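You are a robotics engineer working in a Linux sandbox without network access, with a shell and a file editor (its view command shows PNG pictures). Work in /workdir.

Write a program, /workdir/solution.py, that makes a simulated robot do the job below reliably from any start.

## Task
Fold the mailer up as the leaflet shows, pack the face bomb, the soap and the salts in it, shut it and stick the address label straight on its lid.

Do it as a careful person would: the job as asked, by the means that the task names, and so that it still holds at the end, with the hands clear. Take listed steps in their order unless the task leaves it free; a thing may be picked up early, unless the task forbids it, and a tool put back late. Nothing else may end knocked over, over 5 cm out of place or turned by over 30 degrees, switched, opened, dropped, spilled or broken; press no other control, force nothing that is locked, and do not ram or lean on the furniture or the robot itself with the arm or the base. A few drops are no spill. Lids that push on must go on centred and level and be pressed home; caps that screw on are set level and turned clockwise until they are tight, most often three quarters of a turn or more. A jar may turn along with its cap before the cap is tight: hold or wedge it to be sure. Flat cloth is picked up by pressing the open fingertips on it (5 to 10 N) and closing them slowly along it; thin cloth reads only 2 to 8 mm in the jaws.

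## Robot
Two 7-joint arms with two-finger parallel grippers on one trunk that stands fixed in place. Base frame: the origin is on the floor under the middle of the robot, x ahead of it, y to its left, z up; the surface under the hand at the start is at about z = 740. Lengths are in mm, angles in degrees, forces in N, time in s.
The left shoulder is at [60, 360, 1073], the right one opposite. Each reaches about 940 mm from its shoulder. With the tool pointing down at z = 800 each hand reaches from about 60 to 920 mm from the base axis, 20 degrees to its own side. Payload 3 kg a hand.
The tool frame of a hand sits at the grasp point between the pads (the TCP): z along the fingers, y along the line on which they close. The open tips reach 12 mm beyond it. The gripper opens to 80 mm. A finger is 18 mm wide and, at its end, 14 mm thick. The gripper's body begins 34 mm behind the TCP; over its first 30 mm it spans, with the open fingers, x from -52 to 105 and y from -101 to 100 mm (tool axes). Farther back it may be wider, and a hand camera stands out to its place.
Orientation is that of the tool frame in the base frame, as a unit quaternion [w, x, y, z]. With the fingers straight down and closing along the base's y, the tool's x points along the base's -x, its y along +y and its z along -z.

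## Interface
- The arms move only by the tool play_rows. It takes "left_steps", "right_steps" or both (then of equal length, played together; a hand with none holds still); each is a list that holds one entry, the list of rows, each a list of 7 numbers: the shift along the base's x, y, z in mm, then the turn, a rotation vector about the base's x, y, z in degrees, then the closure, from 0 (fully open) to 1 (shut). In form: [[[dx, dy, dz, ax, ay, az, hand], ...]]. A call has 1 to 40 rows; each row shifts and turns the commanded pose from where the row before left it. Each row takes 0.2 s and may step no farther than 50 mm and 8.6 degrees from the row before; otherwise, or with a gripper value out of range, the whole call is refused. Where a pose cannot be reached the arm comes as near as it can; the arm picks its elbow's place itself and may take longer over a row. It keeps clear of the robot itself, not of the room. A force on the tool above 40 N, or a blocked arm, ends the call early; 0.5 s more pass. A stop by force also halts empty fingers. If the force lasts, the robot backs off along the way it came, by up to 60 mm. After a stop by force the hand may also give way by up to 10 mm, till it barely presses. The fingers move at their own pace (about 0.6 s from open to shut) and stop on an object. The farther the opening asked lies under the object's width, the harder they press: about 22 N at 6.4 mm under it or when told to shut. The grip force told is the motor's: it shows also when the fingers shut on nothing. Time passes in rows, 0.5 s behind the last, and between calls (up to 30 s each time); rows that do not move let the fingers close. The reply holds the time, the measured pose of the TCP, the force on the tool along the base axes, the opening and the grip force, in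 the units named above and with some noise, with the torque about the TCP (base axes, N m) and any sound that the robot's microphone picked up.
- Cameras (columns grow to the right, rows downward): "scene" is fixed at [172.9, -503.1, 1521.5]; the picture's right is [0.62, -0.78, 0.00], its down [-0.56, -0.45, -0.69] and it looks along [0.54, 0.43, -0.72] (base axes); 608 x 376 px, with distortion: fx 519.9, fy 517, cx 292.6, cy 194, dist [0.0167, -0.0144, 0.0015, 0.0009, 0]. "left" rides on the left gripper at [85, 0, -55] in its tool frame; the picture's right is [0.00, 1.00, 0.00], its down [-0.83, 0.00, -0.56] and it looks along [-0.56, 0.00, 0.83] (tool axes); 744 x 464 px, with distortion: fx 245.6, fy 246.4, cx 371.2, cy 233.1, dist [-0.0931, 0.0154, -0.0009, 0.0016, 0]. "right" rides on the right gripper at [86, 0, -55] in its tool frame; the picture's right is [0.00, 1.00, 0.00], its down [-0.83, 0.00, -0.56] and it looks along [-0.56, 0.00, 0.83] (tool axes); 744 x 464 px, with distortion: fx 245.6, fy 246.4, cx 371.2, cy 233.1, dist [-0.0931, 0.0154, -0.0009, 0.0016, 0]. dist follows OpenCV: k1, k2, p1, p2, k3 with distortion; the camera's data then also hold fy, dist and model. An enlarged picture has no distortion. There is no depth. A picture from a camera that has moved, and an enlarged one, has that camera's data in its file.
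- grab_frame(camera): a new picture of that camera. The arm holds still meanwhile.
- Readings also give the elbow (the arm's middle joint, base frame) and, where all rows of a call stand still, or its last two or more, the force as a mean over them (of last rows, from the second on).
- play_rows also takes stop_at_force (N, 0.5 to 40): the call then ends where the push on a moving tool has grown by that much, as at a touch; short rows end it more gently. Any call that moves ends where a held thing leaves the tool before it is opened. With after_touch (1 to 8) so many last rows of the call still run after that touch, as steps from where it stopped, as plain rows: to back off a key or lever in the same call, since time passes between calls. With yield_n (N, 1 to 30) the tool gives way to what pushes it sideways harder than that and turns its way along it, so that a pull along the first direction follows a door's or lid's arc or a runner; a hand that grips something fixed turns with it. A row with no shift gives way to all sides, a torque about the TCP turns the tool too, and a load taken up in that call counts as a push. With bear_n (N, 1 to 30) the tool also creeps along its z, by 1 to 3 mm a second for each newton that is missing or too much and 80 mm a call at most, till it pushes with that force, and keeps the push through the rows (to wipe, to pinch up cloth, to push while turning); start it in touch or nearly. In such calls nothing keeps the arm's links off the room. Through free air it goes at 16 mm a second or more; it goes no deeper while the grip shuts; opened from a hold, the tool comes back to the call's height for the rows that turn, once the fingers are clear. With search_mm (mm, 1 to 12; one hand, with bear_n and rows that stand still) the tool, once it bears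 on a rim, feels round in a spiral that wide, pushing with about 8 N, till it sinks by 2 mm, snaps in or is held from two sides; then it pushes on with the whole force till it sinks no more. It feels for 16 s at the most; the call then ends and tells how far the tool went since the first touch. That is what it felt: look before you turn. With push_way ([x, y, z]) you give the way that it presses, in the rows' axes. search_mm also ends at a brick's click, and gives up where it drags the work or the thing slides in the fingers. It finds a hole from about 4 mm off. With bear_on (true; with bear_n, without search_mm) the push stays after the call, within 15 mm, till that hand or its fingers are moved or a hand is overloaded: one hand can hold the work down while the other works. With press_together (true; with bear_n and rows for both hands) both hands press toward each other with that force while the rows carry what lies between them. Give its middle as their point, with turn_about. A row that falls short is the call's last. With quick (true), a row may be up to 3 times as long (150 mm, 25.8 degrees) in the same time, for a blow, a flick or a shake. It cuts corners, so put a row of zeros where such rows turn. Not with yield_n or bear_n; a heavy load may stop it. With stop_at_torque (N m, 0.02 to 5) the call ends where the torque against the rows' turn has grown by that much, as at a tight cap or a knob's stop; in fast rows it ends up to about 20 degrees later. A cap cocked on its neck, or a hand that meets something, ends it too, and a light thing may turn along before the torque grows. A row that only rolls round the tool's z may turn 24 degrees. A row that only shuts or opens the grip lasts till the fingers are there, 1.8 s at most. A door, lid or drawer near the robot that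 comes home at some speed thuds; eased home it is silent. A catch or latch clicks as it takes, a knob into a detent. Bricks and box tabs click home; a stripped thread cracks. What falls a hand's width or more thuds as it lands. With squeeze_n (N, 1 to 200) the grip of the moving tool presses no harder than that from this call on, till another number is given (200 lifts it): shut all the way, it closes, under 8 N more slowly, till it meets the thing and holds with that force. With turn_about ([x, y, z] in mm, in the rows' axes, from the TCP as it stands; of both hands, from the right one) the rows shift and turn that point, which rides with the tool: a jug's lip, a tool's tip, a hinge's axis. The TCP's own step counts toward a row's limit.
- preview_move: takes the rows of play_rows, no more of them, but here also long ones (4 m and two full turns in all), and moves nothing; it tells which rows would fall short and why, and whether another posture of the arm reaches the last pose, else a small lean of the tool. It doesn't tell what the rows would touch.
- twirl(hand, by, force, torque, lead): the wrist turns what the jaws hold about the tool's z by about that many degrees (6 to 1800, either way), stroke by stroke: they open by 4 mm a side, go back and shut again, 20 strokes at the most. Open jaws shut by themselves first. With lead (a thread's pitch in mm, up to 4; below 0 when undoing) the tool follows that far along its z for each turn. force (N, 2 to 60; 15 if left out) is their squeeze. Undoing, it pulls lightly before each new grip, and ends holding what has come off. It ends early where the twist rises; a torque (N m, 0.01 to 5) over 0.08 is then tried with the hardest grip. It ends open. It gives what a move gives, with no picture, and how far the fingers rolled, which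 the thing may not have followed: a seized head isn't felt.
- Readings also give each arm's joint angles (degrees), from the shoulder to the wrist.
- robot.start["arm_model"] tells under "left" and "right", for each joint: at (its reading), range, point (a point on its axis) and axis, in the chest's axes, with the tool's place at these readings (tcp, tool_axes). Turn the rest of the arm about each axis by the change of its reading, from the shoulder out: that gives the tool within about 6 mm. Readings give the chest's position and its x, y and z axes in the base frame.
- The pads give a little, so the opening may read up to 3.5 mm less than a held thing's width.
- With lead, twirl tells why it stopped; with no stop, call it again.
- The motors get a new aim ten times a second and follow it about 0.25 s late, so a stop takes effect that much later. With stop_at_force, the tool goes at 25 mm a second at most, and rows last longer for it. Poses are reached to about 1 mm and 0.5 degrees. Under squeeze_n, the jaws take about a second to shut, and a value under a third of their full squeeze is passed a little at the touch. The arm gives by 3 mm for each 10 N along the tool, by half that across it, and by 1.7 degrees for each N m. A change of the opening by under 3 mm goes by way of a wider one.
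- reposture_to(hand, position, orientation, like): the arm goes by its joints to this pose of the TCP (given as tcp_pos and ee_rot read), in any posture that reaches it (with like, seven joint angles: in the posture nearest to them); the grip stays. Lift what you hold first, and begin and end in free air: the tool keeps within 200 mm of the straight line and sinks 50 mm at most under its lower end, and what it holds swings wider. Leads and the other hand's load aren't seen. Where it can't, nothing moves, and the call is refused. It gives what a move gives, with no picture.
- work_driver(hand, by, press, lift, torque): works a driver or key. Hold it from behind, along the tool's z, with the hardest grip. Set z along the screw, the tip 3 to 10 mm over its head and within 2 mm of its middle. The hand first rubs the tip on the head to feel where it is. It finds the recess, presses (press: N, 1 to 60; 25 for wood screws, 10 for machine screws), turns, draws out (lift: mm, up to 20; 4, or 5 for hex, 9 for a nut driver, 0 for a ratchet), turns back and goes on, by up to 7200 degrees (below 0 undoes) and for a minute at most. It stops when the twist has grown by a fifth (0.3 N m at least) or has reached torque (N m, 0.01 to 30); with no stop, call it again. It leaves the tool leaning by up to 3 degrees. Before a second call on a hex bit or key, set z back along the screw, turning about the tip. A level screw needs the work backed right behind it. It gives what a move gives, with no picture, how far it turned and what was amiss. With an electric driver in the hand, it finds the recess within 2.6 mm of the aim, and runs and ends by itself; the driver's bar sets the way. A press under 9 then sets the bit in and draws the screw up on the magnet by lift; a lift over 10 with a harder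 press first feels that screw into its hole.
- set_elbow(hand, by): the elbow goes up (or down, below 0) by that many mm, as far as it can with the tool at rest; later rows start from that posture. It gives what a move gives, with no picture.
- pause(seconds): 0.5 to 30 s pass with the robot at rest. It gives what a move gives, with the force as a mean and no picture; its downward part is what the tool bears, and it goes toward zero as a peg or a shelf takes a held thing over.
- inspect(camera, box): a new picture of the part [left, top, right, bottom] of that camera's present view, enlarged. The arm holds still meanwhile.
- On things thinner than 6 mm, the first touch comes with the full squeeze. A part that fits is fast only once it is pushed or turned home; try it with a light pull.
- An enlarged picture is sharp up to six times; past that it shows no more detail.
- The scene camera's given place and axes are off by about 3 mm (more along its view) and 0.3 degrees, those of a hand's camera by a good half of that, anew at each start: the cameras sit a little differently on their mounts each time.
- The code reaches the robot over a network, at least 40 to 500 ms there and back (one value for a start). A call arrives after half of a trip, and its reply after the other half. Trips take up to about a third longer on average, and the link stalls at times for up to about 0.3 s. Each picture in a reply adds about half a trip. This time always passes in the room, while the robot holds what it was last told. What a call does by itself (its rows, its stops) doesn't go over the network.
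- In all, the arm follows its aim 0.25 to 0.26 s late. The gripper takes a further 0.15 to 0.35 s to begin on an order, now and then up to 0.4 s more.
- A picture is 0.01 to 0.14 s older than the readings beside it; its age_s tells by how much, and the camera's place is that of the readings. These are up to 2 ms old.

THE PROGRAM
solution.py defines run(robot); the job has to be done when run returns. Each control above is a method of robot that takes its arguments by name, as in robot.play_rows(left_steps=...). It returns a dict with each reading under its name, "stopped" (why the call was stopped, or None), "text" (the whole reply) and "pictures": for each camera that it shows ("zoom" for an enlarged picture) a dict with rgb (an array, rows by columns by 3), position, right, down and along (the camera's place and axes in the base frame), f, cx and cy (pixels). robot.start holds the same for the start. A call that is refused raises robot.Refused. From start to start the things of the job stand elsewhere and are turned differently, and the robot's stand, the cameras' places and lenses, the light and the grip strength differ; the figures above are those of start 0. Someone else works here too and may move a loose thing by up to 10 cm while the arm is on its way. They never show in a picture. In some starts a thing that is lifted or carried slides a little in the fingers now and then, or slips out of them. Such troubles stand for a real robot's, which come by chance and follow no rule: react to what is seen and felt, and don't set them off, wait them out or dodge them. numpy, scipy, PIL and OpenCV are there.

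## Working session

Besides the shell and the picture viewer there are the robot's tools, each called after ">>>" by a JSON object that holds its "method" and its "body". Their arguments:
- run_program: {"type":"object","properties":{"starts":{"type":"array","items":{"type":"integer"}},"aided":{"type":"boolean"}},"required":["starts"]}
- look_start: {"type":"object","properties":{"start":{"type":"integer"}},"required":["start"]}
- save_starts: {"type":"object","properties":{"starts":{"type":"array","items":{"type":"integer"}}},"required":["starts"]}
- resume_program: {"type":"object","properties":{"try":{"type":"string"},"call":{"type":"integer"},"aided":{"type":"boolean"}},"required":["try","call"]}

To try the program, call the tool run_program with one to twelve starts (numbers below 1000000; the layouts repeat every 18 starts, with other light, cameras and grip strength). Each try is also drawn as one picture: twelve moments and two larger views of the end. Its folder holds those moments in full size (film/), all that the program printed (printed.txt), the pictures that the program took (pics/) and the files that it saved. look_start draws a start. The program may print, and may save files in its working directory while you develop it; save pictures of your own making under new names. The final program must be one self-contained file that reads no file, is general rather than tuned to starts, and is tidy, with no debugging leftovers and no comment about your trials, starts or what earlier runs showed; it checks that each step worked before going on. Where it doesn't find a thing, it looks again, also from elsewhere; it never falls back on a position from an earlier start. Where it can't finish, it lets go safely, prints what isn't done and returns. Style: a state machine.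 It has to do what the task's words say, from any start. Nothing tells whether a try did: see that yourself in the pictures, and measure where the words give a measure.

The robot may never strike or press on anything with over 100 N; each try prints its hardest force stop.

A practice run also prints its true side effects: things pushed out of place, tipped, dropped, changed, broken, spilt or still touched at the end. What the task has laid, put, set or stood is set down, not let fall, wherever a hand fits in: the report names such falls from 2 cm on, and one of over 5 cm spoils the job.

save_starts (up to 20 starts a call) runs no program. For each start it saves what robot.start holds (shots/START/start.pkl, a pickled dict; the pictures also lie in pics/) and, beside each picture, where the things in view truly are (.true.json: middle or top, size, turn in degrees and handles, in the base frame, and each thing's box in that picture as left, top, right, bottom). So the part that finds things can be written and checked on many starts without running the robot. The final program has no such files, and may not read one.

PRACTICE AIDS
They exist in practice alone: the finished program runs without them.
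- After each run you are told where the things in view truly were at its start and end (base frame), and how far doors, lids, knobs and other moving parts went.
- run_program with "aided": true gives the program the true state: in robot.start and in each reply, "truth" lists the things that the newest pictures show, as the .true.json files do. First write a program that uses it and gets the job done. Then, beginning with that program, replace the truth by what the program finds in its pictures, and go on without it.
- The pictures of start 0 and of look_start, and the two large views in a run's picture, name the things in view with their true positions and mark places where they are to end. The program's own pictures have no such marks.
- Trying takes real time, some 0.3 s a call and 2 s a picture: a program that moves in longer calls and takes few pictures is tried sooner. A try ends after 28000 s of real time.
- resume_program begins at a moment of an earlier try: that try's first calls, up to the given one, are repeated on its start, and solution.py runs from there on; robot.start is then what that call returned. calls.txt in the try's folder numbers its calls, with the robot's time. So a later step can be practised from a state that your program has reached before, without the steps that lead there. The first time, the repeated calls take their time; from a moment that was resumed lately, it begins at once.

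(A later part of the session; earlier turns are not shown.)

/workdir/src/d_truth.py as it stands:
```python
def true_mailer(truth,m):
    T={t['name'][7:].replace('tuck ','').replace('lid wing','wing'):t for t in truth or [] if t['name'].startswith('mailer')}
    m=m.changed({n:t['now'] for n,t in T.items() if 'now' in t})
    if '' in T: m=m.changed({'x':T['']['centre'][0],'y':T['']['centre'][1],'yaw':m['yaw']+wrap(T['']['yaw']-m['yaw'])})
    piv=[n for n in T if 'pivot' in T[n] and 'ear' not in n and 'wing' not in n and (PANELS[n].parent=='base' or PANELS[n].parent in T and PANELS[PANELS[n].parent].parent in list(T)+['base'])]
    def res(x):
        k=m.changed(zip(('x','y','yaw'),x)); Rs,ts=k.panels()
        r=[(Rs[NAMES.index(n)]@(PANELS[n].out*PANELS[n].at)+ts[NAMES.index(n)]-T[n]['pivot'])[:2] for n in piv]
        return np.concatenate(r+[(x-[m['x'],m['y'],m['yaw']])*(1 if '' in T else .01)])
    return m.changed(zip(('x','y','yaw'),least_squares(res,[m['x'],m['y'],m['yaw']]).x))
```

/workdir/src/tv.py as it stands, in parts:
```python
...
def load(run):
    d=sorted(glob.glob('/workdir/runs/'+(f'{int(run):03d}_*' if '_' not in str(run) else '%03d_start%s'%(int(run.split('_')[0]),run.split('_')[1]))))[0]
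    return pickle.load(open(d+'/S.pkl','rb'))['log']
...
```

>>> {"method": "run_program", "body": {"starts": [200,201,202,203,204,205,206,207,208]}}

```text
start 200: the program ran to its end; ended at 820 s after 361 calls; force stops 0; side effects: none; picture: runs/084_start200/film.png
truly, at the start (base frame, mm): mailer middle [587.0, -70.0, 741.0], turned -89.0 degrees; face bomb middle [751.0, 298.0, 756.0], turned 121.0 degrees; mailer inside top [591.0, -70.0, 743.0], turned -89.0 degrees; soap middle [749.0, 213.0, 754.0], turned 179.0 degrees; salts middle [747.0, 128.0, 755.0], turned 179.0 degrees; address label middle [622.0, -423.0, 815.0], turned -57.0 degrees; mailer left inner wall middle [582.0, 121.0, 741.0], turned to 0.0 degrees (shut 90.0, open 0.0); order pan middle [749.0, 213.0, 745.0], turned 179.0 degrees; mailer right front ear middle [509.0, -191.0, 741.0], turned to -0.0 degrees (shut 90.0, open 0.0); mailer left wall top middle [583.0, 89.0, 741.0], turned to 0.0 degrees (shut 90.0, open 0.0); mailer right wall top middle [591.0, -230.0, 741.0], turned to 0.0 degrees (shut 90.0, open 0.0); mailer right inner wall middle [592.0, -262.0, 741.0], turned to 0.0 degrees (shut 90.0, open 0.0); mailer right outer wall middle [590.0, -198.0, 741.0], turned to -0.0 degrees (shut 90.0, open 0.0); mailer left outer wall middle [584.0, 57.0, 741.0], turned to -0.0 degrees (shut 90.0, open 0.0); mailer left back ear middle [666.0, 50.0, 741.0], turned to 0.0 degrees (shut 90.0, open 0.0); mailer front wall middle [504.0, -73.0, 741.0], turned to 0.0 degrees (shut 90.0, open 0.0)
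truly, at the end (base frame, mm): address label middle [536.0, -110.0, 799.0], turned -101.0 degrees; mailer right wall top middle [518.0, -203.0, 800.0], turned to 87.6 degrees (shut 90.0, open 0.0); mailer left wall top middle [554.0, -16.0, 800.0], turned to 87.9 degrees (shut 90.0, open 0.0); mailer right front ear middle [486.0, -197.0, 771.0], turned to 89.4 degrees (shut 90.0, open 0.0); mailer left front ear middle [522.0, -10.0, 771.0], turned to 89.4 degrees (shut 90.0, open 0.0); mailer right lid wing middle [521.0, -194.0, 776.0], turned to 92.4 degrees (shut 90.0, open 0.0); mailer left lid wing middle [554.0, -25.0, 776.0], turned to 91.2 degrees (shut 90.0, open 0.0); mailer right outer wall middle [517.0, -206.0, 771.0], turned to 89.5 degrees (shut 90.0, open 0.0); mailer right inner wall middle [519.0, -199.0, 771.0], turned to 91.7 degrees (shut 90.0, open 0.0); mailer left outer wall middle [555.0, -13.0, 771.0], turned to 89.5 degrees (shut 90.0, open 0.0); mailer left inner wall middle [554.0, -20.0, 771.0], turned to 91.4 degrees (shut 90.0, open 0.0); mailer lid middle [537.0, -110.0, 797.0], turned to 91.8 degrees (shut 90.0, open 0.0); mailer front wall middle [481.0, -99.0, 770.0], turned to 85.7 degrees (shut 90.0, open 0.0); mailer tuck flap middle [486.0, -100.0, 769.0], turned to 87.6 degrees (shut 90.0, open 0.0); mailer back wall middle [589.0, -120.0, 771.0], turned to 90.8 degrees (shut 90.0, open 0.0); label feeder middle [658.0, -400.0, 777.0], turned -57.0 degrees
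truly, parts that move: mailer left inner wall turns from 90 (shut) to 0 (open) degrees: 0 at the start, 0 to 103.5 on the way, 91.4 at the end; mailer right front ear turns from 90 (shut) to 0 (open) degrees: -0 at the start, -32.1 to 152 on the way, 89.4 at the end; mailer left wall top turns from 90 (shut) to 0 (open) degrees: 0 at the start, -0.9 to 90.7 on the way, 87.9 at the end; mailer right wall top turns from 90 (shut) to 0 (open) degrees: 0 at the start, 0 to 92.8 on the way, 87.6 at the end; mailer right inner wall turns from 90 (shut) to 0 (open) degrees: 0 at the start, 0 to 99.1 on the way, 91.7 at the end; mailer right outer wall turns from 90 (shut) to 0 (open) degrees: -0 at the start, -0 to 90.5 on the way, 89.5 at the end; mailer left outer wall turns from 90 (shut) to 0 (open) degrees: -0 at the start, -0.2 to 90.5 on the way, 89.5 at the end; mailer left back ear turns from 90 (shut) to 0 (open) degrees: 0 at the start, -23 to 151.6 on the way, 89.5 at the end

start 201: the program ran to its end; ended at 834 s after 367 calls; force stops 0; side effects: none; picture: runs/084_start201/film.png
truly, at the start (base frame, mm): mailer middle [588.0, -59.0, 741.0], turned -57.0 degrees; face bomb middle [619.0, 423.0, 756.0], turned 99.0 degrees; mailer inside top [591.0, -56.0, 743.0], turned -57.0 degrees; soap middle [586.0, 345.0, 754.0], turned 157.0 degrees; salts middle [552.0, 267.0, 755.0], turned 157.0 degrees; address label middle [654.0, -380.0, 815.0], turned -117.0 degrees; mailer front wall middle [519.0, -104.0, 741.0], turned to 0.0 degrees (shut 90.0, open 0.0); mailer right front ear middle [585.0, -203.0, 741.0], turned to -0.0 degrees (shut 90.0, open 0.0); mailer left front ear middle [455.0, -4.0, 741.0], turned to -0.0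 degrees (shut 90.0, open 0.0); mailer right outer wall middle [658.0, -165.0, 741.0], turned to -0.0 degrees (shut 90.0, open 0.0); mailer left inner wall middle [483.0, 102.0, 741.0], turned to 0.0 degrees (shut 90.0, open 0.0); mailer back wall middle [658.0, -13.0, 741.0], turned to -0.0 degrees (shut 90.0, open 0.0); mailer left outer wall middle [518.0, 48.0, 741.0], turned to -0.0 degrees (shut 90.0, open 0.0); mailer right wall top middle [676.0, -192.0, 741.0], turned to 0.0 degrees (shut 90.0, open 0.0); mailer left wall top middle [500.0, 75.0, 741.0], turned to 0.0 degrees (shut 90.0, open 0.0); order pan middle [586.0, 345.0, 745.0], turned 157.0 degrees
truly, at the end (base frame, mm): address label middle [535.0, -33.0, 799.0], turned -95.0 degrees; mailer left wall top middle [540.0, 64.0, 800.0], turned to 85.1 degrees (shut 90.0, open 0.0); mailer right wall top middle [525.0, -126.0, 800.0], turned to 87.5 degrees (shut 90.0, open 0.0); mailer left front ear middle [508.0, 66.0, 771.0], turned to 89.4 degrees (shut 90.0, open 0.0); mailer right front ear middle [493.0, -123.0, 771.0], turned to 89.4 degrees (shut 90.0, open 0.0); mailer left lid wing middle [540.0, 54.0, 776.0], turned to 93.2 degrees (shut 90.0, open 0.0); mailer left outer wall middle [541.0, 67.0, 771.0], turned to 89.5 degrees (shut 90.0, open 0.0); mailer right lid wing middle [527.0, -117.0, 776.0], turned to 93.5 degrees (shut 90.0, open 0.0); mailer left inner wall middle [540.0, 60.0, 772.0], turned to 94.1 degrees (shut 90.0, open 0.0); mailer right outer wall middle [525.0, -129.0, 771.0], turned to 89.5 degrees (shut 90.0, open 0.0); mailer right inner wall middle [526.0, -122.0, 771.0], turned to 91.8 degrees (shut 90.0, open 0.0); mailer lid middle [533.0, -31.0, 797.0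], turned to 91.2 degrees (shut 90.0, open 0.0); mailer front wall middle [477.0, -27.0, 770.0], turned to 85.5 degrees (shut 90.0, open 0.0); mailer tuck flap middle [482.0, -27.0, 769.0], turned to 88.2 degrees (shut 90.0, open 0.0); mailer back wall middle [586.0, -35.0, 771.0], turned to 91.3 degrees (shut 90.0, open 0.0); order pan middle [586.0, 345.0, 745.0], turned 157.0 degrees
truly, parts that move: mailer front wall turns from 90 (shut) to 0 (open) degrees: 0 at the start, 0 to 145.3 on the way, 85.5 at the end; mailer right front ear turns from 90 (shut) to 0 (open) degrees: -0 at the start, -25 to 155.7 on the way, 89.4 at the end; mailer left front ear turns from 90 (shut) to 0 (open) degrees: -0 at the start, -25 to 154 on the way, 89.4 at the end; mailer right outer wall turns from 90 (shut) to 0 (open) degrees: -0 at the start, -0 to 90.5 on the way, 89.5 at the end; mailer left inner wall turns from 90 (shut) to 0 (open) degrees: 0 at the start, 0 to 111.4 on the way, 94.1 at the end; mailer back wall turns from 90 (shut) to 0 (open) degrees: -0 at the start, -0 to 146.6 on the way, 91.3 at the end; mailer left outer wall turns from 90 (shut) to 0 (open) degrees: -0 at the start, -0.1 to 90.4 on the way, 89.5 at the end; mailer right wall top turns from 90 (shut) to 0 (open) degrees: 0 at the start, 0 to 91.9 on the way, 87.5 at the end

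start 202: the program ran to its end; ended at 850 s after 397 calls; force stops 0; side effects: none; picture: runs/084_start202/film.png
truly, at the start (base frame, mm): mailer middle [578.0, -73.0, 741.0], turned -105.0 degrees; face bomb middle [866.0, 281.0, 756.0], turned 34.0 degrees; mailer inside top [581.0, -74.0, 743.0], turned -105.0 degrees; soap middle [781.0, 278.0, 754.0], turned 92.0 degrees; salts middle [696.0, 275.0, 755.0], turned 92.0 degrees; address label middle [679.0, -375.0, 815.0], turned -57.0 degrees; mailer right back ear middle [625.0, -209.0, 741.0], turned to 0.0 degrees (shut 90.0, open 0.0); mailer right outer wall middle [544.0, -196.0, 741.0], turned to -0.0 degrees (shut 90.0, open 0.0); mailer right wall top middle [536.0, -227.0, 741.0], turned to 0.0 degrees (shut 90.0, open 0.0); mailer back wall middle [658.0, -95.0, 741.0], turned to -0.0 degrees (shut 90.0, open 0.0); mailer right inner wall middle [527.0, -258.0, 741.0], turned to 0.0 degrees (shut 90.0, open 0.0); mailer right lid wing middle [709.0, -221.0, 741.0], turned to 0.0 degrees (shut 90.0, open 0.0); mailer left front ear middle [530.0, 63.0, 741.0], turned to -0.0 degrees (shut 90.0, open 0.0); label feeder middle [715.0, -352.0, 777.0], turned -57.0 degrees; mailer right front ear middle [468.0, -166.0, 741.0], turned to -0.0 degrees (shut 90.0, open 0.0); mailer left inner wall middle [628.0, 112.0, 741.0], turned to 0.0 degrees (shut 90.0, open 0.0)
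truly, at the end (base frame, mm): address label middle [548.0, -25.0, 799.0], turned -96.0 degrees; mailer left wall top middle [554.0, 72.0, 800.0], turned to 86.5 degrees (shut 90.0, open 0.0); mailer right wall top middle [537.0, -118.0, 800.0], turned to 87.4 degrees (shut 90.0, open 0.0); mailer right front ear middle [504.0, -115.0, 771.0], turned to 89.4 degrees (shut 90.0, open 0.0); mailer left front ear middle [521.0, 75.0, 771.0], turned to 89.4 degrees (shut 90.0, open 0.0); mailer left lid wing middle [554.0, 64.0, 776.0], turned to 89.4 degrees (shut 90.0, open 0.0); mailer right lid wing middle [539.0, -109.0, 776.0], turned to 92.4 degrees (shut 90.0, open 0.0); mailer left outer wall middle [554.0, 75.0, 771.0], turned to 89.5 degrees (shut 90.0, open 0.0); mailer right outer wall middle [537.0, -121.0, 771.0], turned to 89.5 degrees (shut 90.0, open 0.0); mailer left inner wall middle [553.0, 68.0, 771.0], turned to 92.8 degrees (shut 90.0, open 0.0); mailer right inner wall middle [537.0, -114.0, 771.0], turned to 91.9 degrees (shut 90.0, open 0.0); mailer lid middle [546.0, -23.0, 797.0], turned to 91.5 degrees (shut 90.0, open 0.0); mailer front wall middle [489.0, -18.0, 770.0], turned to 84.8 degrees (shut 90.0, open 0.0); mailer tuck flap middle [494.0, -19.0, 769.0], turned to 87.9 degrees (shut 90.0, open 0.0); mailer back wall middle [599.0, -28.0, 771.0], turned to 91.0 degrees (shut 90.0, open 0.0); label feeder middle [715.0, -352.0, 777.0], turned -57.0 degrees
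truly, parts that move: mailer right back ear turns from 90 (shut) to 0 (open) degrees: 0 at the start, -11 to 146.3 on the way, 89.5 at the end; mailer right outer wall turns from 90 (shut) to 0 (open) degrees: -0 at the start, -0 to 90.5 on the way, 89.5 at the end; mailer right wall top turns from 90 (shut) to 0 (open) degrees: 0 at the start, 0 to 92.9 on the way, 87.4 at the end; mailer back wall turns from 90 (shut) to 0 (open) degrees: -0 at the start, -0 to 146.6 on the way, 91 at the end; mailer right inner wall turns from 90 (shut) to 0 (open) degrees: 0 at the start, 0 to 101.9 on the way, 91.9 at the end; mailer right lid wing turns from 90 (shut) to 0 (open) degrees: 0 at the start, 0 to 159.3 on the way, 92.4 at the end; mailer left front ear turns from 90 (shut) to 0 (open) degrees: -0 at the start, -27.9 to 154.4 on the way, 89.4 at the end; mailer right front ear turns from 90 (shut) to 0 (open) degrees: -0 at the start, -27.9 to 158 on the way, 89.4 at the end

start 203: the program ran to its end; ended at 862 s after 374 calls; force stops 0; side effects: none; picture: runs/084_start203/film.png
truly, at the start (base frame, mm): mailer middle [599.0, -133.0, 741.0], turned -102.0 degrees; face bomb middle [751.0, 243.0, 756.0], turned 43.0 degrees; mailer inside top [603.0, -134.0, 743.0], turned -102.0 degrees; soap middle [667.0, 227.0, 754.0], turned 101.0 degrees; salts middle [584.0, 211.0, 755.0], turned 101.0 degrees; address label middle [693.0, -411.0, 815.0], turned -75.0 degrees; mailer right outer wall middle [571.0, -257.0, 741.0], turned to -0.0 degrees (shut 90.0, open 0.0); mailer right wall top middle [565.0, -289.0, 741.0], turned to 0.0 degrees (shut 90.0, open 0.0); mailer right inner wall middle [558.0, -320.0, 741.0], turned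 to 0.0 degrees (shut 90.0, open 0.0); mailer right front ear middle [494.0, -231.0, 741.0], turned to -0.0 degrees (shut 90.0, open 0.0); mailer right back ear middle [653.0, -266.0, 741.0], turned to 0.0 degrees (shut 90.0, open 0.0); mailer left front ear middle [544.0, 1.0, 741.0], turned to -0.0 degrees (shut 90.0, open 0.0); mailer left inner wall middle [640.0, 54.0, 741.0], turned to 0.0 degrees (shut 90.0, open 0.0); order pan middle [667.0, 227.0, 745.0], turned 101.0 degrees; mailer front wall middle [518.0, -115.0, 741.0], turned to 0.0 degrees (shut 90.0, open 0.0); mailer left wall top middle [633.0, 23.0, 741.0], turned to 0.0 degrees (shut 90.0, open 0.0)
truly, at the end (base frame, mm): address label middle [539.0, -92.0, 799.0], turned -96.0 degrees; mailer left wall top middle [547.0, 3.0, 800.0], turned to 86.2 degrees (shut 90.0, open 0.0); mailer right wall top middle [527.0, -186.0, 800.0], turned to 87.8 degrees (shut 90.0, open 0.0); mailer right front ear middle [494.0, -183.0, 771.0], turned to 89.4 degrees (shut 90.0, open 0.0); mailer left front ear middle [514.0, 7.0, 771.0], turned to 89.4 degrees (shut 90.0, open 0.0); mailer left lid wing middle [546.0, -6.0, 776.0], turned to 92.5 degrees (shut 90.0, open 0.0); mailer right lid wing middle [528.0, -177.0, 776.0], turned to 92.3 degrees (shut 90.0, open 0.0); mailer left outer wall middle [547.0, 7.0, 771.0], turned to 89.5 degrees (shut 90.0, open 0.0); mailer right outer wall middle [526.0, -189.0, 771.0], turned to 89.5 degrees (shut 90.0, open 0.0); mailer left inner wall middle [546.0, 0.0, 771.0], turned to 93.1 degrees (shut 90.0, open 0.0); mailer right inner wall middle [527.0, -182.0, 771.0], turned to 91.5 degrees (shut 90.0, open 0.0); mailer lid middle [537.0, -91.0, 797.0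], turned to 91.3 degrees (shut 90.0, open 0.0); mailer front wall middle [481.0, -85.0, 770.0], turned to 85.6 degrees (shut 90.0, open 0.0); mailer tuck flap middle [486.0, -86.0, 769.0], turned to 88.1 degrees (shut 90.0, open 0.0); mailer back wall middle [590.0, -97.0, 771.0], turned to 91.2 degrees (shut 90.0, open 0.0); order pan middle [667.0, 227.0, 745.0], turned 101.0 degrees
truly, parts that move: mailer right outer wall turns from 90 (shut) to 0 (open) degrees: -0 at the start, -0 to 90.4 on the way, 89.5 at the end; mailer right wall top turns from 90 (shut) to 0 (open) degrees: 0 at the start, 0 to 94.6 on the way, 87.8 at the end; mailer right inner wall turns from 90 (shut) to 0 (open) degrees: 0 at the start, 0 to 103.5 on the way, 91.5 at the end; mailer right front ear turns from 90 (shut) to 0 (open) degrees: -0 at the start, -25.8 to 152.6 on the way, 89.4 at the end; mailer right back ear turns from 90 (shut) to 0 (open) degrees: 0 at the start, -11.3 to 145.9 on the way, 89.5 at the end; mailer left front ear turns from 90 (shut) to 0 (open) degrees: -0 at the start, -25.8 to 152.8 on the way, 89.4 at the end; mailer left inner wall turns from 90 (shut) to 0 (open) degrees: 0 at the start, 0 to 110 on the way, 93.1 at the end; mailer front wall turns from 90 (shut) to 0 (open) degrees: 0 at the start, 0 to 145.6 on the way, 85.6 at the end

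start 204: the program ran to its end; ended at 831 s after 378 calls; force stops 1, the hardest at 40 N; side effects: none; picture: runs/084_start204/film.png
truly, at the start (base frame, mm): mailer middle [495.0, -125.0, 741.0], turned -81.0 degrees; face bomb middle [431.0, 201.0, 756.0], turned -147.0 degrees; mailer inside top [499.0, -124.0, 743.0], turned -81.0 degrees; soap middle [516.0, 202.0, 754.0], turned -89.0 degrees; salts middle [601.0, 203.0, 755.0], turned -89.0 degrees; address label middle [633.0, -490.0, 815.0], turned -119.0 degrees; mailer right outer wall middle [514.0, -251.0, 741.0], turned to -0.0 degrees (shut 90.0, open 0.0); mailer right front ear middle [432.0, -255.0, 741.0], turned to -0.0 degrees (shut 90.0, open 0.0); mailer right wall top middle [519.0, -283.0, 741.0], turned to 0.0 degrees (shut 90.0, open 0.0); mailer front wall middle [413.0, -138.0, 741.0], turned to 0.0 degrees (shut 90.0, open 0.0); order pan middle [516.0, 202.0, 745.0], turned -89.0 degrees; mailer right back ear middle [594.0, -230.0, 741.0], turned to 0.0 degrees (shut 90.0, open 0.0); mailer right inner wall middle [524.0, -314.0, 741.0], turned to 0.0 degrees (shut 90.0, open 0.0); mailer back wall middle [577.0, -112.0, 741.0], turned to -0.0 degrees (shut 90.0, open 0.0); red hose plug middle [821.0, 310.0, 785.0], turned -90.0 degrees; mailer left lid wing middle [642.0, 7.0, 741.0], turned to 0.0 degrees (shut 90.0, open 0.0)
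truly, at the end (base frame, mm): address label middle [543.0, -82.0, 799.0], turned -99.0 degrees; mailer right wall top middle [528.0, -175.0, 800.0], turned to 86.6 degrees (shut 90.0, open 0.0); mailer left wall top middle [554.0, 14.0, 800.0], turned to 86.9 degrees (shut 90.0, open 0.0); mailer right front ear middle [495.0, -170.0, 771.0], turned to 89.4 degrees (shut 90.0, open 0.0); mailer left front ear middle [522.0, 18.0, 771.0], turned to 89.4 degrees (shut 90.0, open 0.0); mailer right lid wing middle [530.0, -167.0, 776.0], turned to 90.9 degrees (shut 90.0, open 0.0); mailer left lid wing middle [554.0, 5.0, 776.0], turned to 91.2 degrees (shut 90.0, open 0.0); mailer right outer wall middle [527.0, -178.0, 771.0], turned to 89.5 degrees (shut 90.0, open 0.0); mailer left outer wall middle [555.0, 17.0, 771.0], turned to 89.5 degrees (shut 90.0, open 0.0); mailer right inner wall middle [528.0, -171.0, 771.0], turned to 92.7 degrees (shut 90.0, open 0.0); mailer left inner wall middle [554.0, 10.0, 771.0], turned to 92.4 degrees (shut 90.0, open 0.0); mailer lid middle [542.0, -81.0, 797.0], turned to 91.9 degrees (shut 90.0, open 0.0); mailer front wall middle [485.0, -73.0, 770.0], turned to 84.9 degrees (shut 90.0, open 0.0); mailer tuck flap middle [490.0, -73.0, 769.0], turned to 87.4 degrees (shut 90.0, open 0.0); order pan middle [516.0, 202.0, 745.0], turned -89.0 degrees; mailer back wall middle [594.0, -88.0, 771.0], turned to 90.6 degrees (shut 90.0, open 0.0)
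truly, parts that move: mailer right outer wall turns from 90 (shut) to 0 (open) degrees: -0 at the start, -0 to 90.4 on the way, 89.5 at the end; mailer right front ear turns from 90 (shut) to 0 (open) degrees: -0 at the start, -25.7 to 154.7 on the way, 89.4 at the end; mailer right wall top turns from 90 (shut) to 0 (open) degrees: 0 at the start, 0 to 97.2 on the way, 86.6 at the end; mailer front wall turns from 90 (shut) to 0 (open) degrees: 0 at the start, 0 to 145.6 on the way, 84.9 at the end; mailer right back ear turns from 90 (shut) to 0 (open) degrees: 0 at the start, -11.1 to 147.5 on the way, 89.5 at the end; mailer right inner wall turns from 90 (shut) to 0 (open) degrees: 0 at the start, 0 to 109.9 on the way, 92.7 at the end; mailer back wall turns from 90 (shut) to 0 (open) degrees: -0 at the start, -0 to 146.6 on the way, 90.6 at the end; mailer left lid wing turns from 90 (shut) to 0 (open) degrees: 0 at the start, 0 to 157.1 on the way, 91.2 at the end

start 205: the program ran to its end; ended at 960 s after 405 calls; force stops 0; side effects: none; picture: runs/084_start205/film.png
truly, at the start (base frame, mm): mailer middle [611.0, -170.0, 741.0], turned -7.0 degrees; face bomb middle [647.0, 222.0, 756.0], turned 21.0 degrees; mailer inside top [612.0, -166.0, 743.0], turned -7.0 degrees; soap middle [564.0, 238.0, 754.0], turned 79.0 degrees; salts middle [480.0, 255.0, 755.0], turned 79.0 degrees; address label middle [518.0, -414.0, 815.0], turned -62.0 degrees; label feeder middle [556.0, -395.0, 777.0], turned -62.0 degrees; mailer front wall middle [601.0, -252.0, 741.0], turned to 0.0 degrees (shut 90.0, open 0.0); mailer left front ear middle [483.0, -236.0, 741.0], turned to -0.0 degrees (shut 90.0, open 0.0); order pan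 middle [564.0, 238.0, 745.0], turned 79.0 degrees; mailer right front ear middle [719.0, -266.0, 741.0], turned to -0.0 degrees (shut 90.0, open 0.0); mailer left outer wall middle [485.0, -154.0, 741.0], turned to -0.0 degrees (shut 90.0, open 0.0); mailer left lid wing middle [525.0, 7.0, 741.0], turned to 0.0 degrees (shut 90.0, open 0.0); mailer right outer wall middle [738.0, -186.0, 741.0], turned to -0.0 degrees (shut 90.0, open 0.0); mailer tuck flap middle [642.0, 70.0, 741.0], turned to -0.0 degrees (shut 90.0, open 0.0); mailer left wall top middle [453.0, -150.0, 741.0], turned to 0.0 degrees (shut 90.0, open 0.0)
truly, at the end (base frame, mm): address label middle [532.0, -33.0, 799.0], turned -97.0 degrees; mailer right wall top middle [521.0, -126.0, 800.0], turned to 86.4 degrees (shut 90.0, open 0.0); mailer left wall top middle [544.0, 63.0, 800.0], turned to 86.9 degrees (shut 90.0, open 0.0); mailer right front ear middle [488.0, -122.0, 771.0], turned to 89.4 degrees (shut 90.0, open 0.0); mailer left front ear middle [511.0, 66.0, 771.0], turned to 89.4 degrees (shut 90.0, open 0.0); mailer left lid wing middle [543.0, 54.0, 776.0], turned to 91.6 degrees (shut 90.0, open 0.0); mailer right lid wing middle [522.0, -118.0, 776.0], turned to 92.0 degrees (shut 90.0, open 0.0); mailer right outer wall middle [520.0, -130.0, 771.0], turned to 89.5 degrees (shut 90.0, open 0.0); mailer left outer wall middle [544.0, 66.0, 771.0], turned to 89.5 degrees (shut 90.0, open 0.0); mailer right inner wall middle [521.0, -123.0, 771.0], turned to 92.9 degrees (shut 90.0, open 0.0); mailer left inner wall middle [543.0, 59.0, 771.0], turned to 92.4 degrees (shut 90.0, open 0.0); mailer lid middle [533.0, -32.0, 797.0], turned to 91.2 degrees (shut 90.0, open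 0.0); mailer front wall middle [476.0, -25.0, 770.0], turned to 85.5 degrees (shut 90.0, open 0.0); mailer tuck flap middle [481.0, -26.0, 769.0], turned to 88.2 degrees (shut 90.0, open 0.0); order pan middle [564.0, 238.0, 745.0], turned 79.0 degrees; mailer back wall middle [585.0, -38.0, 771.0], turned to 91.3 degrees (shut 90.0, open 0.0)
truly, parts that move: mailer front wall turns from 90 (shut) to 0 (open) degrees: 0 at the start, 0 to 146.6 on the way, 85.5 at the end; mailer left front ear turns from 90 (shut) to 0 (open) degrees: -0 at the start, -27.9 to 157.1 on the way, 89.4 at the end; mailer right front ear turns from 90 (shut) to 0 (open) degrees: -0 at the start, -27.9 to 155.7 on the way, 89.4 at the end; mailer left outer wall turns from 90 (shut) to 0 (open) degrees: -0 at the start, -0.1 to 90.5 on the way, 89.5 at the end; mailer left lid wing turns from 90 (shut) to 0 (open) degrees: 0 at the start, 0 to 157.7 on the way, 91.6 at the end; mailer right outer wall turns from 90 (shut) to 0 (open) degrees: -0 at the start, -0 to 90.4 on the way, 89.5 at the end; mailer tuck flap turns from 90 (shut) to 0 (open) degrees: -0 at the start, -0 to 112.5 on the way, 88.2 at the end; mailer left wall top turns from 90 (shut) to 0 (open) degrees: 0 at the start, -0.9 to 97.7 on the way, 86.9 at the end

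start 206: the program ran to its end; ended at 933 s after 374 calls; force stops 0; side effects: none; picture: runs/084_start206/film.png
truly, at the start (base frame, mm): mailer middle [567.0, 38.0, 741.0], turned -93.0 degrees; face bomb middle [444.0, 461.0, 756.0], turned 155.0 degrees; mailer inside top [571.0, 37.0, 743.0], turned -93.0 degrees; soap middle [490.0, 389.0, 754.0], turned -147.0 degrees; salts middle [536.0, 318.0, 755.0], turned -147.0 degrees; address label middle [574.0, -268.0, 815.0], turned -117.0 degrees; mailer right front ear middle [479.0, -76.0, 741.0], turned to -0.0 degrees (shut 90.0, open 0.0); order pan middle [490.0, 389.0, 745.0], turned -147.0 degrees; mailer right outer wall middle [560.0, -90.0, 741.0], turned to -0.0 degrees (shut 90.0, open 0.0); mailer right wall top middle [558.0, -122.0, 741.0], turned to 0.0 degrees (shut 90.0, open 0.0); mailer front wall middle [484.0, 42.0, 741.0], turned to 0.0 degrees (shut 90.0, open 0.0); mailer right inner wall middle [556.0, -154.0, 741.0], turned to 0.0 degrees (shut 90.0, open 0.0); mailer right back ear middle [642.0, -85.0, 741.0], turned to 0.0 degrees (shut 90.0, open 0.0); mailer left inner wall middle [577.0, 229.0, 741.0], turned to 0.0 degrees (shut 90.0, open 0.0); mailer back wall middle [650.0, 33.0, 741.0], turned to -0.0 degrees (shut 90.0, open 0.0); mailer left wall top middle [576.0, 197.0, 741.0], turned to 0.0 degrees (shut 90.0, open 0.0)
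truly, at the end (base frame, mm): address label middle [533.0, 3.0, 799.0], turned -94.0 degrees; mailer left wall top middle [538.0, 98.0, 800.0], turned to 87.0 degrees (shut 90.0, open 0.0); mailer right wall top middle [523.0, -92.0, 800.0], turned to 86.1 degrees (shut 90.0, open 0.0); mailer left front ear middle [506.0, 101.0, 771.0], turned to 89.4 degrees (shut 90.0, open 0.0); mailer right front ear middle [490.0, -89.0, 771.0], turned to 89.4 degrees (shut 90.0, open 0.0); mailer left lid wing middle [539.0, 88.0, 776.0], turned to 93.9 degrees (shut 90.0, open 0.0); mailer right lid wing middle [526.0, -83.0, 776.0], turned to 92.3 degrees (shut 90.0, open 0.0); mailer left outer wall middle [538.0, 101.0, 771.0], turned to 89.5 degrees (shut 90.0, open 0.0); mailer right outer wall middle [522.0, -95.0, 771.0], turned to 89.5 degrees (shut 90.0, open 0.0); mailer left inner wall middle [538.0, 94.0, 771.0], turned to 92.3 degrees (shut 90.0, open 0.0); mailer right inner wall middle [523.0, -88.0, 771.0], turned to 93.2 degrees (shut 90.0, open 0.0); mailer lid middle [532.0, 3.0, 797.0], turned to 92.7 degrees (shut 90.0, open 0.0); mailer front wall middle [474.0, 8.0, 770.0], turned to 85.7 degrees (shut 90.0, open 0.0); mailer tuck flap middle [480.0, 7.0, 769.0], turned to 86.6 degrees (shut 90.0, open 0.0); mailer back wall middle [584.0, -1.0, 771.0], turned to 89.9 degrees (shut 90.0, open 0.0); label feeder middle [612.0, -287.0, 777.0], turned -117.0 degrees
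truly, parts that move: mailer right front ear turns from 90 (shut) to 0 (open) degrees: -0 at the start, -23.4 to 154.9 on the way, 89.4 at the end; mailer right outer wall turns from 90 (shut) to 0 (open) degrees: -0 at the start, -0 to 90.4 on the way, 89.5 at the end; mailer right wall top turns from 90 (shut) to 0 (open) degrees: 0 at the start, 0 to 97.1 on the way, 86.1 at the end; mailer front wall turns from 90 (shut) to 0 (open) degrees: 0 at the start, 0 to 144.7 on the way, 85.7 at the end; mailer right inner wall turns from 90 (shut) to 0 (open) degrees: 0 at the start, 0 to 111.1 on the way, 93.2 at the end; mailer right back ear turns from 90 (shut) to 0 (open) degrees: 0 at the start, -12.7 to 146.2 on the way, 89.5 at the end; mailer left inner wall turns from 90 (shut) to 0 (open) degrees: 0 at the start, 0 to 110.2 on the way, 92.3 at the end; mailer back wall turns from 90 (shut) to 0 (open) degrees: -0 at the start, -0 to 147.4 on the way, 89.9 at the end

start 207: the program ran to its end; ended at 844 s after 381 calls; force stops 3, the hardest at 40 N; side effects: none; picture: runs/084_start207/film.png
truly, at the start (base frame, mm): mailer middle [499.0, 41.0, 741.0], turned -56.0 degrees; face bomb middle [522.0, 294.0, 756.0], turned -40.0 degrees; mailer inside top [503.0, 43.0, 743.0], turned -56.0 degrees; soap middle [496.0, 374.0, 754.0], turned 18.0 degrees; salts middle [470.0, 455.0, 755.0], turned 18.0 degrees; address label middle [594.0, -341.0, 815.0], turned -125.0 degrees; mailer right front ear middle [499.0, -103.0, 741.0], turned to -0.0 degrees (shut 90.0, open 0.0); mailer front wall middle [431.0, -6.0, 741.0], turned to 0.0 degrees (shut 90.0, open 0.0); mailer right outer wall middle [571.0, -64.0, 741.0],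 turned to -0.0 degrees (shut 90.0, open 0.0); mailer right wall top middle [590.0, -91.0, 741.0], turned to 0.0 degrees (shut 90.0, open 0.0); mailer right inner wall middle [608.0, -117.0, 741.0], turned to 0.0 degrees (shut 90.0, open 0.0); mailer right back ear middle [634.0, -11.0, 741.0], turned to 0.0 degrees (shut 90.0, open 0.0); mailer back wall middle [568.0, 88.0, 741.0], turned to -0.0 degrees (shut 90.0, open 0.0); mailer left front ear middle [365.0, 93.0, 741.0], turned to -0.0 degrees (shut 90.0, open 0.0); mailer left outer wall middle [427.0, 146.0, 741.0], turned to -0.0 degrees (shut 90.0, open 0.0); mailer left wall top middle [409.0, 173.0, 741.0], turned to 0.0 degrees (shut 90.0, open 0.0)
truly, at the end (base frame, mm): address label middle [538.0, -18.0, 799.0], turned -95.0 degrees; mailer left wall top middle [546.0, 79.0, 800.0], turned to 86.6 degrees (shut 90.0, open 0.0); mailer right wall top middle [532.0, -111.0, 800.0], turned to 86.6 degrees (shut 90.0, open 0.0); mailer left front ear middle [514.0, 81.0, 771.0], turned to 89.4 degrees (shut 90.0, open 0.0); mailer right front ear middle [500.0, -109.0, 771.0], turned to 89.4 degrees (shut 90.0, open 0.0); mailer left lid wing middle [547.0, 69.0, 776.0], turned to 93.3 degrees (shut 90.0, open 0.0); mailer left outer wall middle [546.0, 82.0, 771.0], turned to 89.5 degrees (shut 90.0, open 0.0); mailer right lid wing middle [534.0, -102.0, 776.0], turned to 92.3 degrees (shut 90.0, open 0.0); mailer left inner wall middle [546.0, 75.0, 771.0], turned to 92.6 degrees (shut 90.0, open 0.0); mailer right outer wall middle [532.0, -115.0, 771.0], turned to 89.5 degrees (shut 90.0, open 0.0); mailer right inner wall middle [533.0, -107.0, 771.0], turned to 92.7 degrees (shut 90.0, open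 0.0); mailer lid middle [540.0, -16.0, 797.0], turned to 91.9 degrees (shut 90.0, open 0.0); mailer front wall middle [483.0, -12.0, 770.0], turned to 85.5 degrees (shut 90.0, open 0.0); mailer tuck flap middle [488.0, -13.0, 769.0], turned to 87.4 degrees (shut 90.0, open 0.0); mailer back wall middle [593.0, -20.0, 771.0], turned to 90.6 degrees (shut 90.0, open 0.0); order pan middle [496.0, 374.0, 745.0], turned 18.0 degrees
truly, parts that move: mailer right front ear turns from 90 (shut) to 0 (open) degrees: -0 at the start, -27.1 to 152.3 on the way, 89.4 at the end; mailer front wall turns from 90 (shut) to 0 (open) degrees: 0 at the start, 0 to 146 on the way, 85.5 at the end; mailer right outer wall turns from 90 (shut) to 0 (open) degrees: -0 at the start, -0 to 90.5 on the way, 89.5 at the end; mailer right wall top turns from 90 (shut) to 0 (open) degrees: 0 at the start, 0 to 97.4 on the way, 86.6 at the end; mailer right inner wall turns from 90 (shut) to 0 (open) degrees: 0 at the start, 0 to 109.6 on the way, 92.7 at the end; mailer right back ear turns from 90 (shut) to 0 (open) degrees: 0 at the start, -11.3 to 144.8 on the way, 89.5 at the end; mailer back wall turns from 90 (shut) to 0 (open) degrees: -0 at the start, -0 to 146.7 on the way, 90.6 at the end; mailer left front ear turns from 90 (shut) to 0 (open) degrees: -0 at the start, -27.1 to 155.7 on the way, 89.4 at the end

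start 208: the program ran to its end; ended at 973 s after 393 calls; force stops 0; side effects: none; picture: runs/084_start208/film.png
truly, at the start (base frame, mm): mailer middle [537.0, -73.0, 741.0], turned -106.0 degrees; face bomb middle [715.0, 305.0, 756.0], turned 40.0 degrees; mailer inside top [541.0, -74.0, 743.0], turned -106.0 degrees; soap middle [631.0, 293.0, 754.0], turned 98.0 degrees; salts middle [547.0, 281.0, 755.0], turned 98.0 degrees; address label middle [576.0, -341.0, 815.0], turned -57.0 degrees; order pan middle [631.0, 293.0, 745.0], turned 98.0 degrees; mailer right lid wing middle [666.0, -222.0, 741.0], turned to 0.0 degrees (shut 90.0, open 0.0); mailer lid middle [695.0, -118.0, 741.0], turned to -0.0 degrees (shut 90.0, open 0.0); mailer back wall middle [617.0, -96.0, 741.0], turned to -0.0 degrees (shut 90.0, open 0.0); mailer right back ear middle [583.0, -209.0, 741.0], turned to 0.0 degrees (shut 90.0, open 0.0); label feeder middle [612.0, -318.0, 777.0], turned -57.0 degrees; mailer tuck flap middle [770.0, -139.0, 741.0], turned to -0.0 degrees (shut 90.0, open 0.0); mailer right outer wall middle [502.0, -196.0, 741.0], turned to -0.0 degrees (shut 90.0, open 0.0); mailer left lid wing middle [726.0, -14.0, 741.0], turned to 0.0 degrees (shut 90.0, open 0.0); mailer right wall top middle [493.0, -227.0, 741.0], turned to 0.0 degrees (shut 90.0, open 0.0)
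truly, at the end (base frame, mm): address label middle [532.0, 8.0, 799.0], turned -97.0 degrees; mailer left wall top middle [541.0, 104.0, 800.0], turned to 86.5 degrees (shut 90.0, open 0.0); mailer right wall top middle [519.0, -85.0, 800.0], turned to 86.7 degrees (shut 90.0, open 0.0); mailer left front ear middle [508.0, 108.0, 771.0], turned to 89.4 degrees (shut 90.0, open 0.0); mailer right front ear middle [487.0, -81.0, 771.0], turned to 89.4 degrees (shut 90.0, open 0.0); mailer left lid wing middle [540.0, 95.0, 776.0], turned to 91.7 degrees (shut 90.0, open 0.0); mailer right lid wing middle [521.0, -77.0, 776.0], turned to 89.8 degrees (shut 90.0, open 0.0); mailer left outer wall middle [541.0, 107.0, 771.0], turned to 89.5 degrees (shut 90.0, open 0.0); mailer right outer wall middle [519.0, -88.0, 771.0], turned to 89.5 degrees (shut 90.0, open 0.0); mailer left inner wall middle [540.0, 100.0, 771.0], turned to 92.7 degrees (shut 90.0, open 0.0); mailer right inner wall middle [520.0, -81.0, 771.0], turned to 92.6 degrees (shut 90.0, open 0.0); mailer lid middle [530.0, 9.0, 797.0], turned to 91.3 degrees (shut 90.0, open 0.0); mailer front wall middle [474.0, 16.0, 770.0], turned to 85.9 degrees (shut 90.0, open 0.0); mailer tuck flap middle [479.0, 15.0, 769.0], turned to 88.1 degrees (shut 90.0, open 0.0); mailer back wall middle [583.0, 4.0, 771.0], turned to 91.2 degrees (shut 90.0, open 0.0); order pan middle [631.0, 293.0, 745.0], turned 98.0 degrees
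truly, parts that move: mailer right lid wing turns from 90 (shut) to 0 (open) degrees: 0 at the start, 0 to 154 on the way, 89.8 at the end; mailer lid turns from 90 (shut) to 0 (open) degrees: -0 at the start, -32.4 to 91.3 on the way, 91.3 at the end; mailer back wall turns from 90 (shut) to 0 (open) degrees: -0 at the start, -0 to 146.8 on the way, 91.2 at the end; mailer right back ear turns from 90 (shut) to 0 (open) degrees: 0 at the start, -11.6 to 145.2 on the way, 89.5 at the end; mailer tuck flap turns from 90 (shut) to 0 (open) degrees: -0 at the start, -0 to 116.4 on the way, 88.1 at the end; mailer right outer wall turns from 90 (shut) to 0 (open) degrees: -0 at the start, -0 to 90.5 on the way, 89.5 at the end; mailer left lid wing turns from 90 (shut) to 0 (open) degrees: 0 at the start, 0 to 157.4 on the way, 91.7 at the end; mailer right wall top turns from 90 (shut) to 0 (open) degrees: 0 at the start, 0 to 95.8 on the way, 86.7 at the end
```

```bash
cd /workdir; ./inc 084; ls runs/084_start200 runs/084_start200/film; cat src/t17.py
```

```text
084_start200 head -120 seen [0. 1.] head 150 seen [ 2. -1.] head 88 seen [-1. -0.] slip [0.6 1.8] -0.5 
084_start201 head -150 seen [1. 1.] head -150 seen [2. 2.] head -114 seen [ 1. -1.] slip [1.2 3. ] 0.5 
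084_start202 head 180 seen [ 3. -1.] head 180 seen None !234 soap: the soap has been moved !259 soap: the soap has moved head -120 seen [0. 3.] head -178 seen [-0. -2.] slip [-1.2 1.2] 0.0 
084_start203 head 180 seen [ 1. -1.] head 180 seen [4. 0.] head -170 seen [ 1. -1.] slip [ 0. -1.2] 0.5 
084_start204 [20 JOLT l r6] head 180 seen [2. 0.] head 180 seen [5. 1.] head -180 seen [-0. -1.] slip [-1.9 3.6] 1.0 
084_start205 !175 left wall: the mailer has slid in the right hand head 180 seen [1. 1.] head 180 seen [4. 0.] head 169 seen [-1. -1.] slip [ 1.2 -1.2] 0.0 
084_start206 head 165 seen [ 3. -2.] head 180 seen [2. 1.] head 123 seen [-0. -1.] slip [1.2 0.6] -0.5 
084_start207 [21 JOLT l r3] [24 JOLT l r6] [27 JOLT l r3] head 150 seen [0. 0.] head 150 seen [ 2. -1.] head 108 seen [-0. -1.] slip [0.6 1.8] 0.5 
084_start208 head 180 seen [1. 0.] [226 stopped in row 10 (left hand): the held thing left the tool] !229 face bomb: the face bomb does not sit in the jaws head 135 seen [ 1. -1.] head 180 seen [3. 0.] head -172 seen [-1. 0.] slip [0. 2.4] 0.0 
runs/084_start200:
S.pkl
calls.txt
film
film.png
pics
printed.txt
solution.py

runs/084_start200/film:
00_0s.png
01_24s.png
02_52s.png
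03_94s.png
04_136s.png
05_180s.png
06_227s.png
07_313s.png
08_398s.png
09_557s.png
10_697s.png
11_820s.png
"""where the goods end in the mailer"""
import sys
from tv import *
for d in sorted(glob.glob('/workdir/runs/%03d_*/S.pkl'%int(sys.argv[1]))):
    log=pickle.load(open(d,'rb'))['log']; n=[e['n'] for e in log if e.get('say')=='== left wing'][0]
    fr=Mailer([e for e in log if e['n']<=n and e.get('mailer')][-1]['mailer']).frame(); T=things(log,n)
    print(d.split('/')[-2],*[(fr.local(vec(*T[g]['centre'])).round().tolist(),T[g].get('tilt')) for g in GOODS])
```

View /workdir/runs/084_start208/film.png

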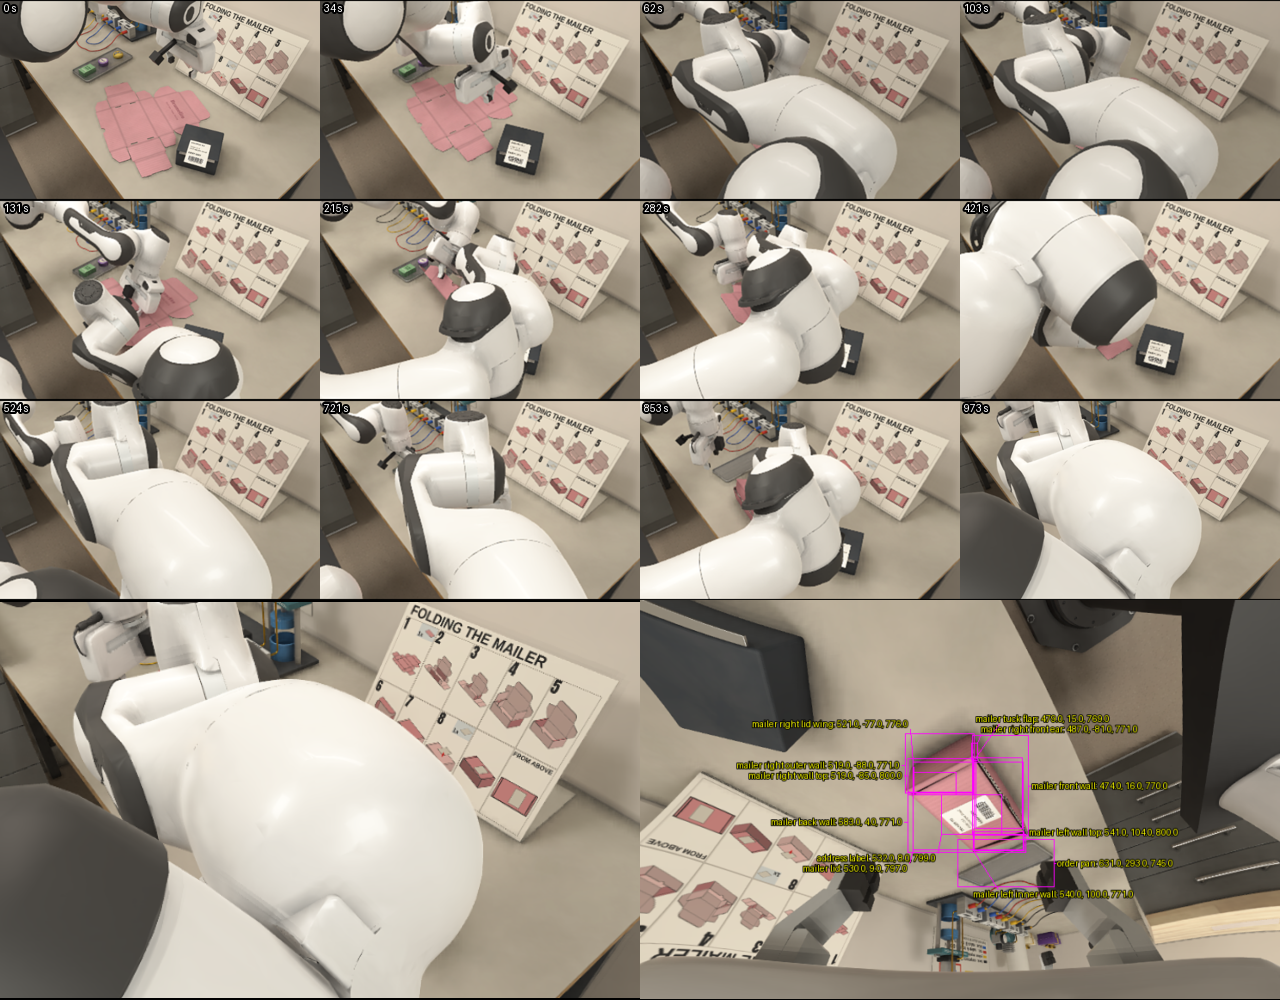

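```bash
cd /workdir; ls runs/084_start200/pics | wc -l; ls runs/084_start200/pics | tail -8; tail -12 runs/084_start200/calls.txt | cut -c1-200; cat runs/084_start200/pics/$(ls runs/084_start200/pics | grep json | tail -1) | head -c 600; cat src/tv.py
```

```text
198
379_left.json
379_left.png
403_left.json
403_left.png
407_left.json
407_left.png
408_right.json
408_right.png
350 805.6 s play_rows
351 807.8 s play_rows
352 809.4 s play_rows
353 810.4 s play_rows
354 812.6 s play_rows
355 814.2 s play_rows
356 815.4 s play_rows
357 815.5 s grab_frame
358 817.8 s play_rows
359 819.1 s reposture_to
360 819.2 s grab_frame
361 819.5 s grab_frame
{"position": [373.9, -311.9, 1018.3], "right": [-0.7358, 0.6773, 0.0009], "down": [0.4685, 0.508, 0.7228], "along": [0.489, 0.5322, -0.691], "f": 245.6, "cx": 371.2, "cy": 233.1, "fy": 246.4, "dist": [-0.0931, 0.0154, -0.0009, 0.0016, 0], "model": "radial", "age_s": 0.049}"""dev helpers for vision tests"""
import pickle,glob,time
for f in('s1_geometry','s2_vision'): exec(open('/workdir/src/%s.py'%f).read())
np.set_printoptions(precision=1,suppress=True,linewidth=170)
exec(open('/workdir/src/d_truth.py').read())
def pose_of(r,h):
    q=r[h+'_ee_rot']; return Pose(vec(*r[h+'_tcp_pos']),Rotation.from_quat([*q[1:],q[0]]).as_matrix(),r[h+'_width'])
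def draw(view,m,reach=3,sc=1.5):
    im=cv2.resize(view.picture['rgb'][...,::-1],None,fx=sc,fy=sc,interpolation=cv2.INTER_CUBIC)
    hid=cv2.resize(view.hidden,None,fx=sc,fy=sc)>.5; im[hid]=im[hid]*.7+vec(60,0,0)
    e=find_edges(view,m,reach); P=view.project(rim_points(m)[0][e.rim]+e.offset)
    for p,ok in zip(P,e.found): cv2.circle(im,tuple(np.int32(((p+.5)*sc-.5)*16)),20,(0,255,0) if ok else (255,0,0),-1,cv2.LINE_AA,4)
    return im
def sheet(ims,cols,name='/workdir/pics/m.png'):
    h=max(i.shape[0] for i in ims); w=max(i.shape[1] for i in ims); out=np.zeros((h*-(-len(ims)//cols),w*cols,3),np.uint8)
    for k,i in enumerate(ims): out[k//cols*h:k//cols*h+i.shape[0],k%cols*w:k%cols*w+i.shape[1]]=i
    cv2.imwrite(name,out)
def load(run):
    d=sorted(glob.glob('/workdir/runs/'+(f'{int(run):03d}_*' if '_' not in str(run) else '%03d_start%s'%(int(run.split('_')[0]),run.split('_')[1]))))[0]
    return pickle.load(open(d+'/S.pkl','rb'))['log']
def views_of(log,mounts=True):
    """call number -> (camera, view, entry)"""
    out={}
    for e in log:
        if 'left_tcp_pos' in e: last=e
        if e.get('call') in('grab_frame','inspect'):
            for c,p in e['pictures'].items():
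                out[e['n']]=(c,lambda p=p,c=c,e=e,last=last:View(dict(p,rgb=cv2.imdecode(np.frombuffer(p['rgb'],np.uint8),1)),e['mounts'].get(c,np.zeros(6)).copy()*mounts,[pose_of(last,h) for h in HANDS]),e)
    return out
def things(log,upto=1e9):
    return {t['name']:t for e in log if e['n']<=upto for t in e.get('truth') or []}
```

```bash
cd /workdir; cat > chk <<'E'
#!/usr/bin/env python3
"""chk RUN : packed box and final label of each start -> pics/m.png"""
import sys,glob,json,cv2,numpy as np
ims=[]
for d in sorted(glob.glob('/workdir/runs/%03d_*'%int(sys.argv[1]))):
    js=[(f,json.load(open(f))) for f in sorted(glob.glob(d+'/pics/*_left.json'))]
    for z in (977.2,997.2):
        c=[f for f,j in js if abs(j['position'][2]-z)<3]
        im=cv2.imread(c[-1][:-4]+'png')[20:260,232:512].copy() if c else np.zeros((240,280,3),np.uint8)
        cv2.putText(im,d.split('start')[1],(4,16),0,.55,(0,0,255),2); ims.append(im)
cols=6; out=np.zeros((240*-(-len(ims)//cols),280*cols,3),np.uint8)
for k,i in enumerate(ims): out[k//cols*240:][:240,k%cols*280:][:,:280]=i
cv2.imwrite('/workdir/pics/m.png',out)
E
chmod +x chk; ./chk 84
```

```text
(no output)
```

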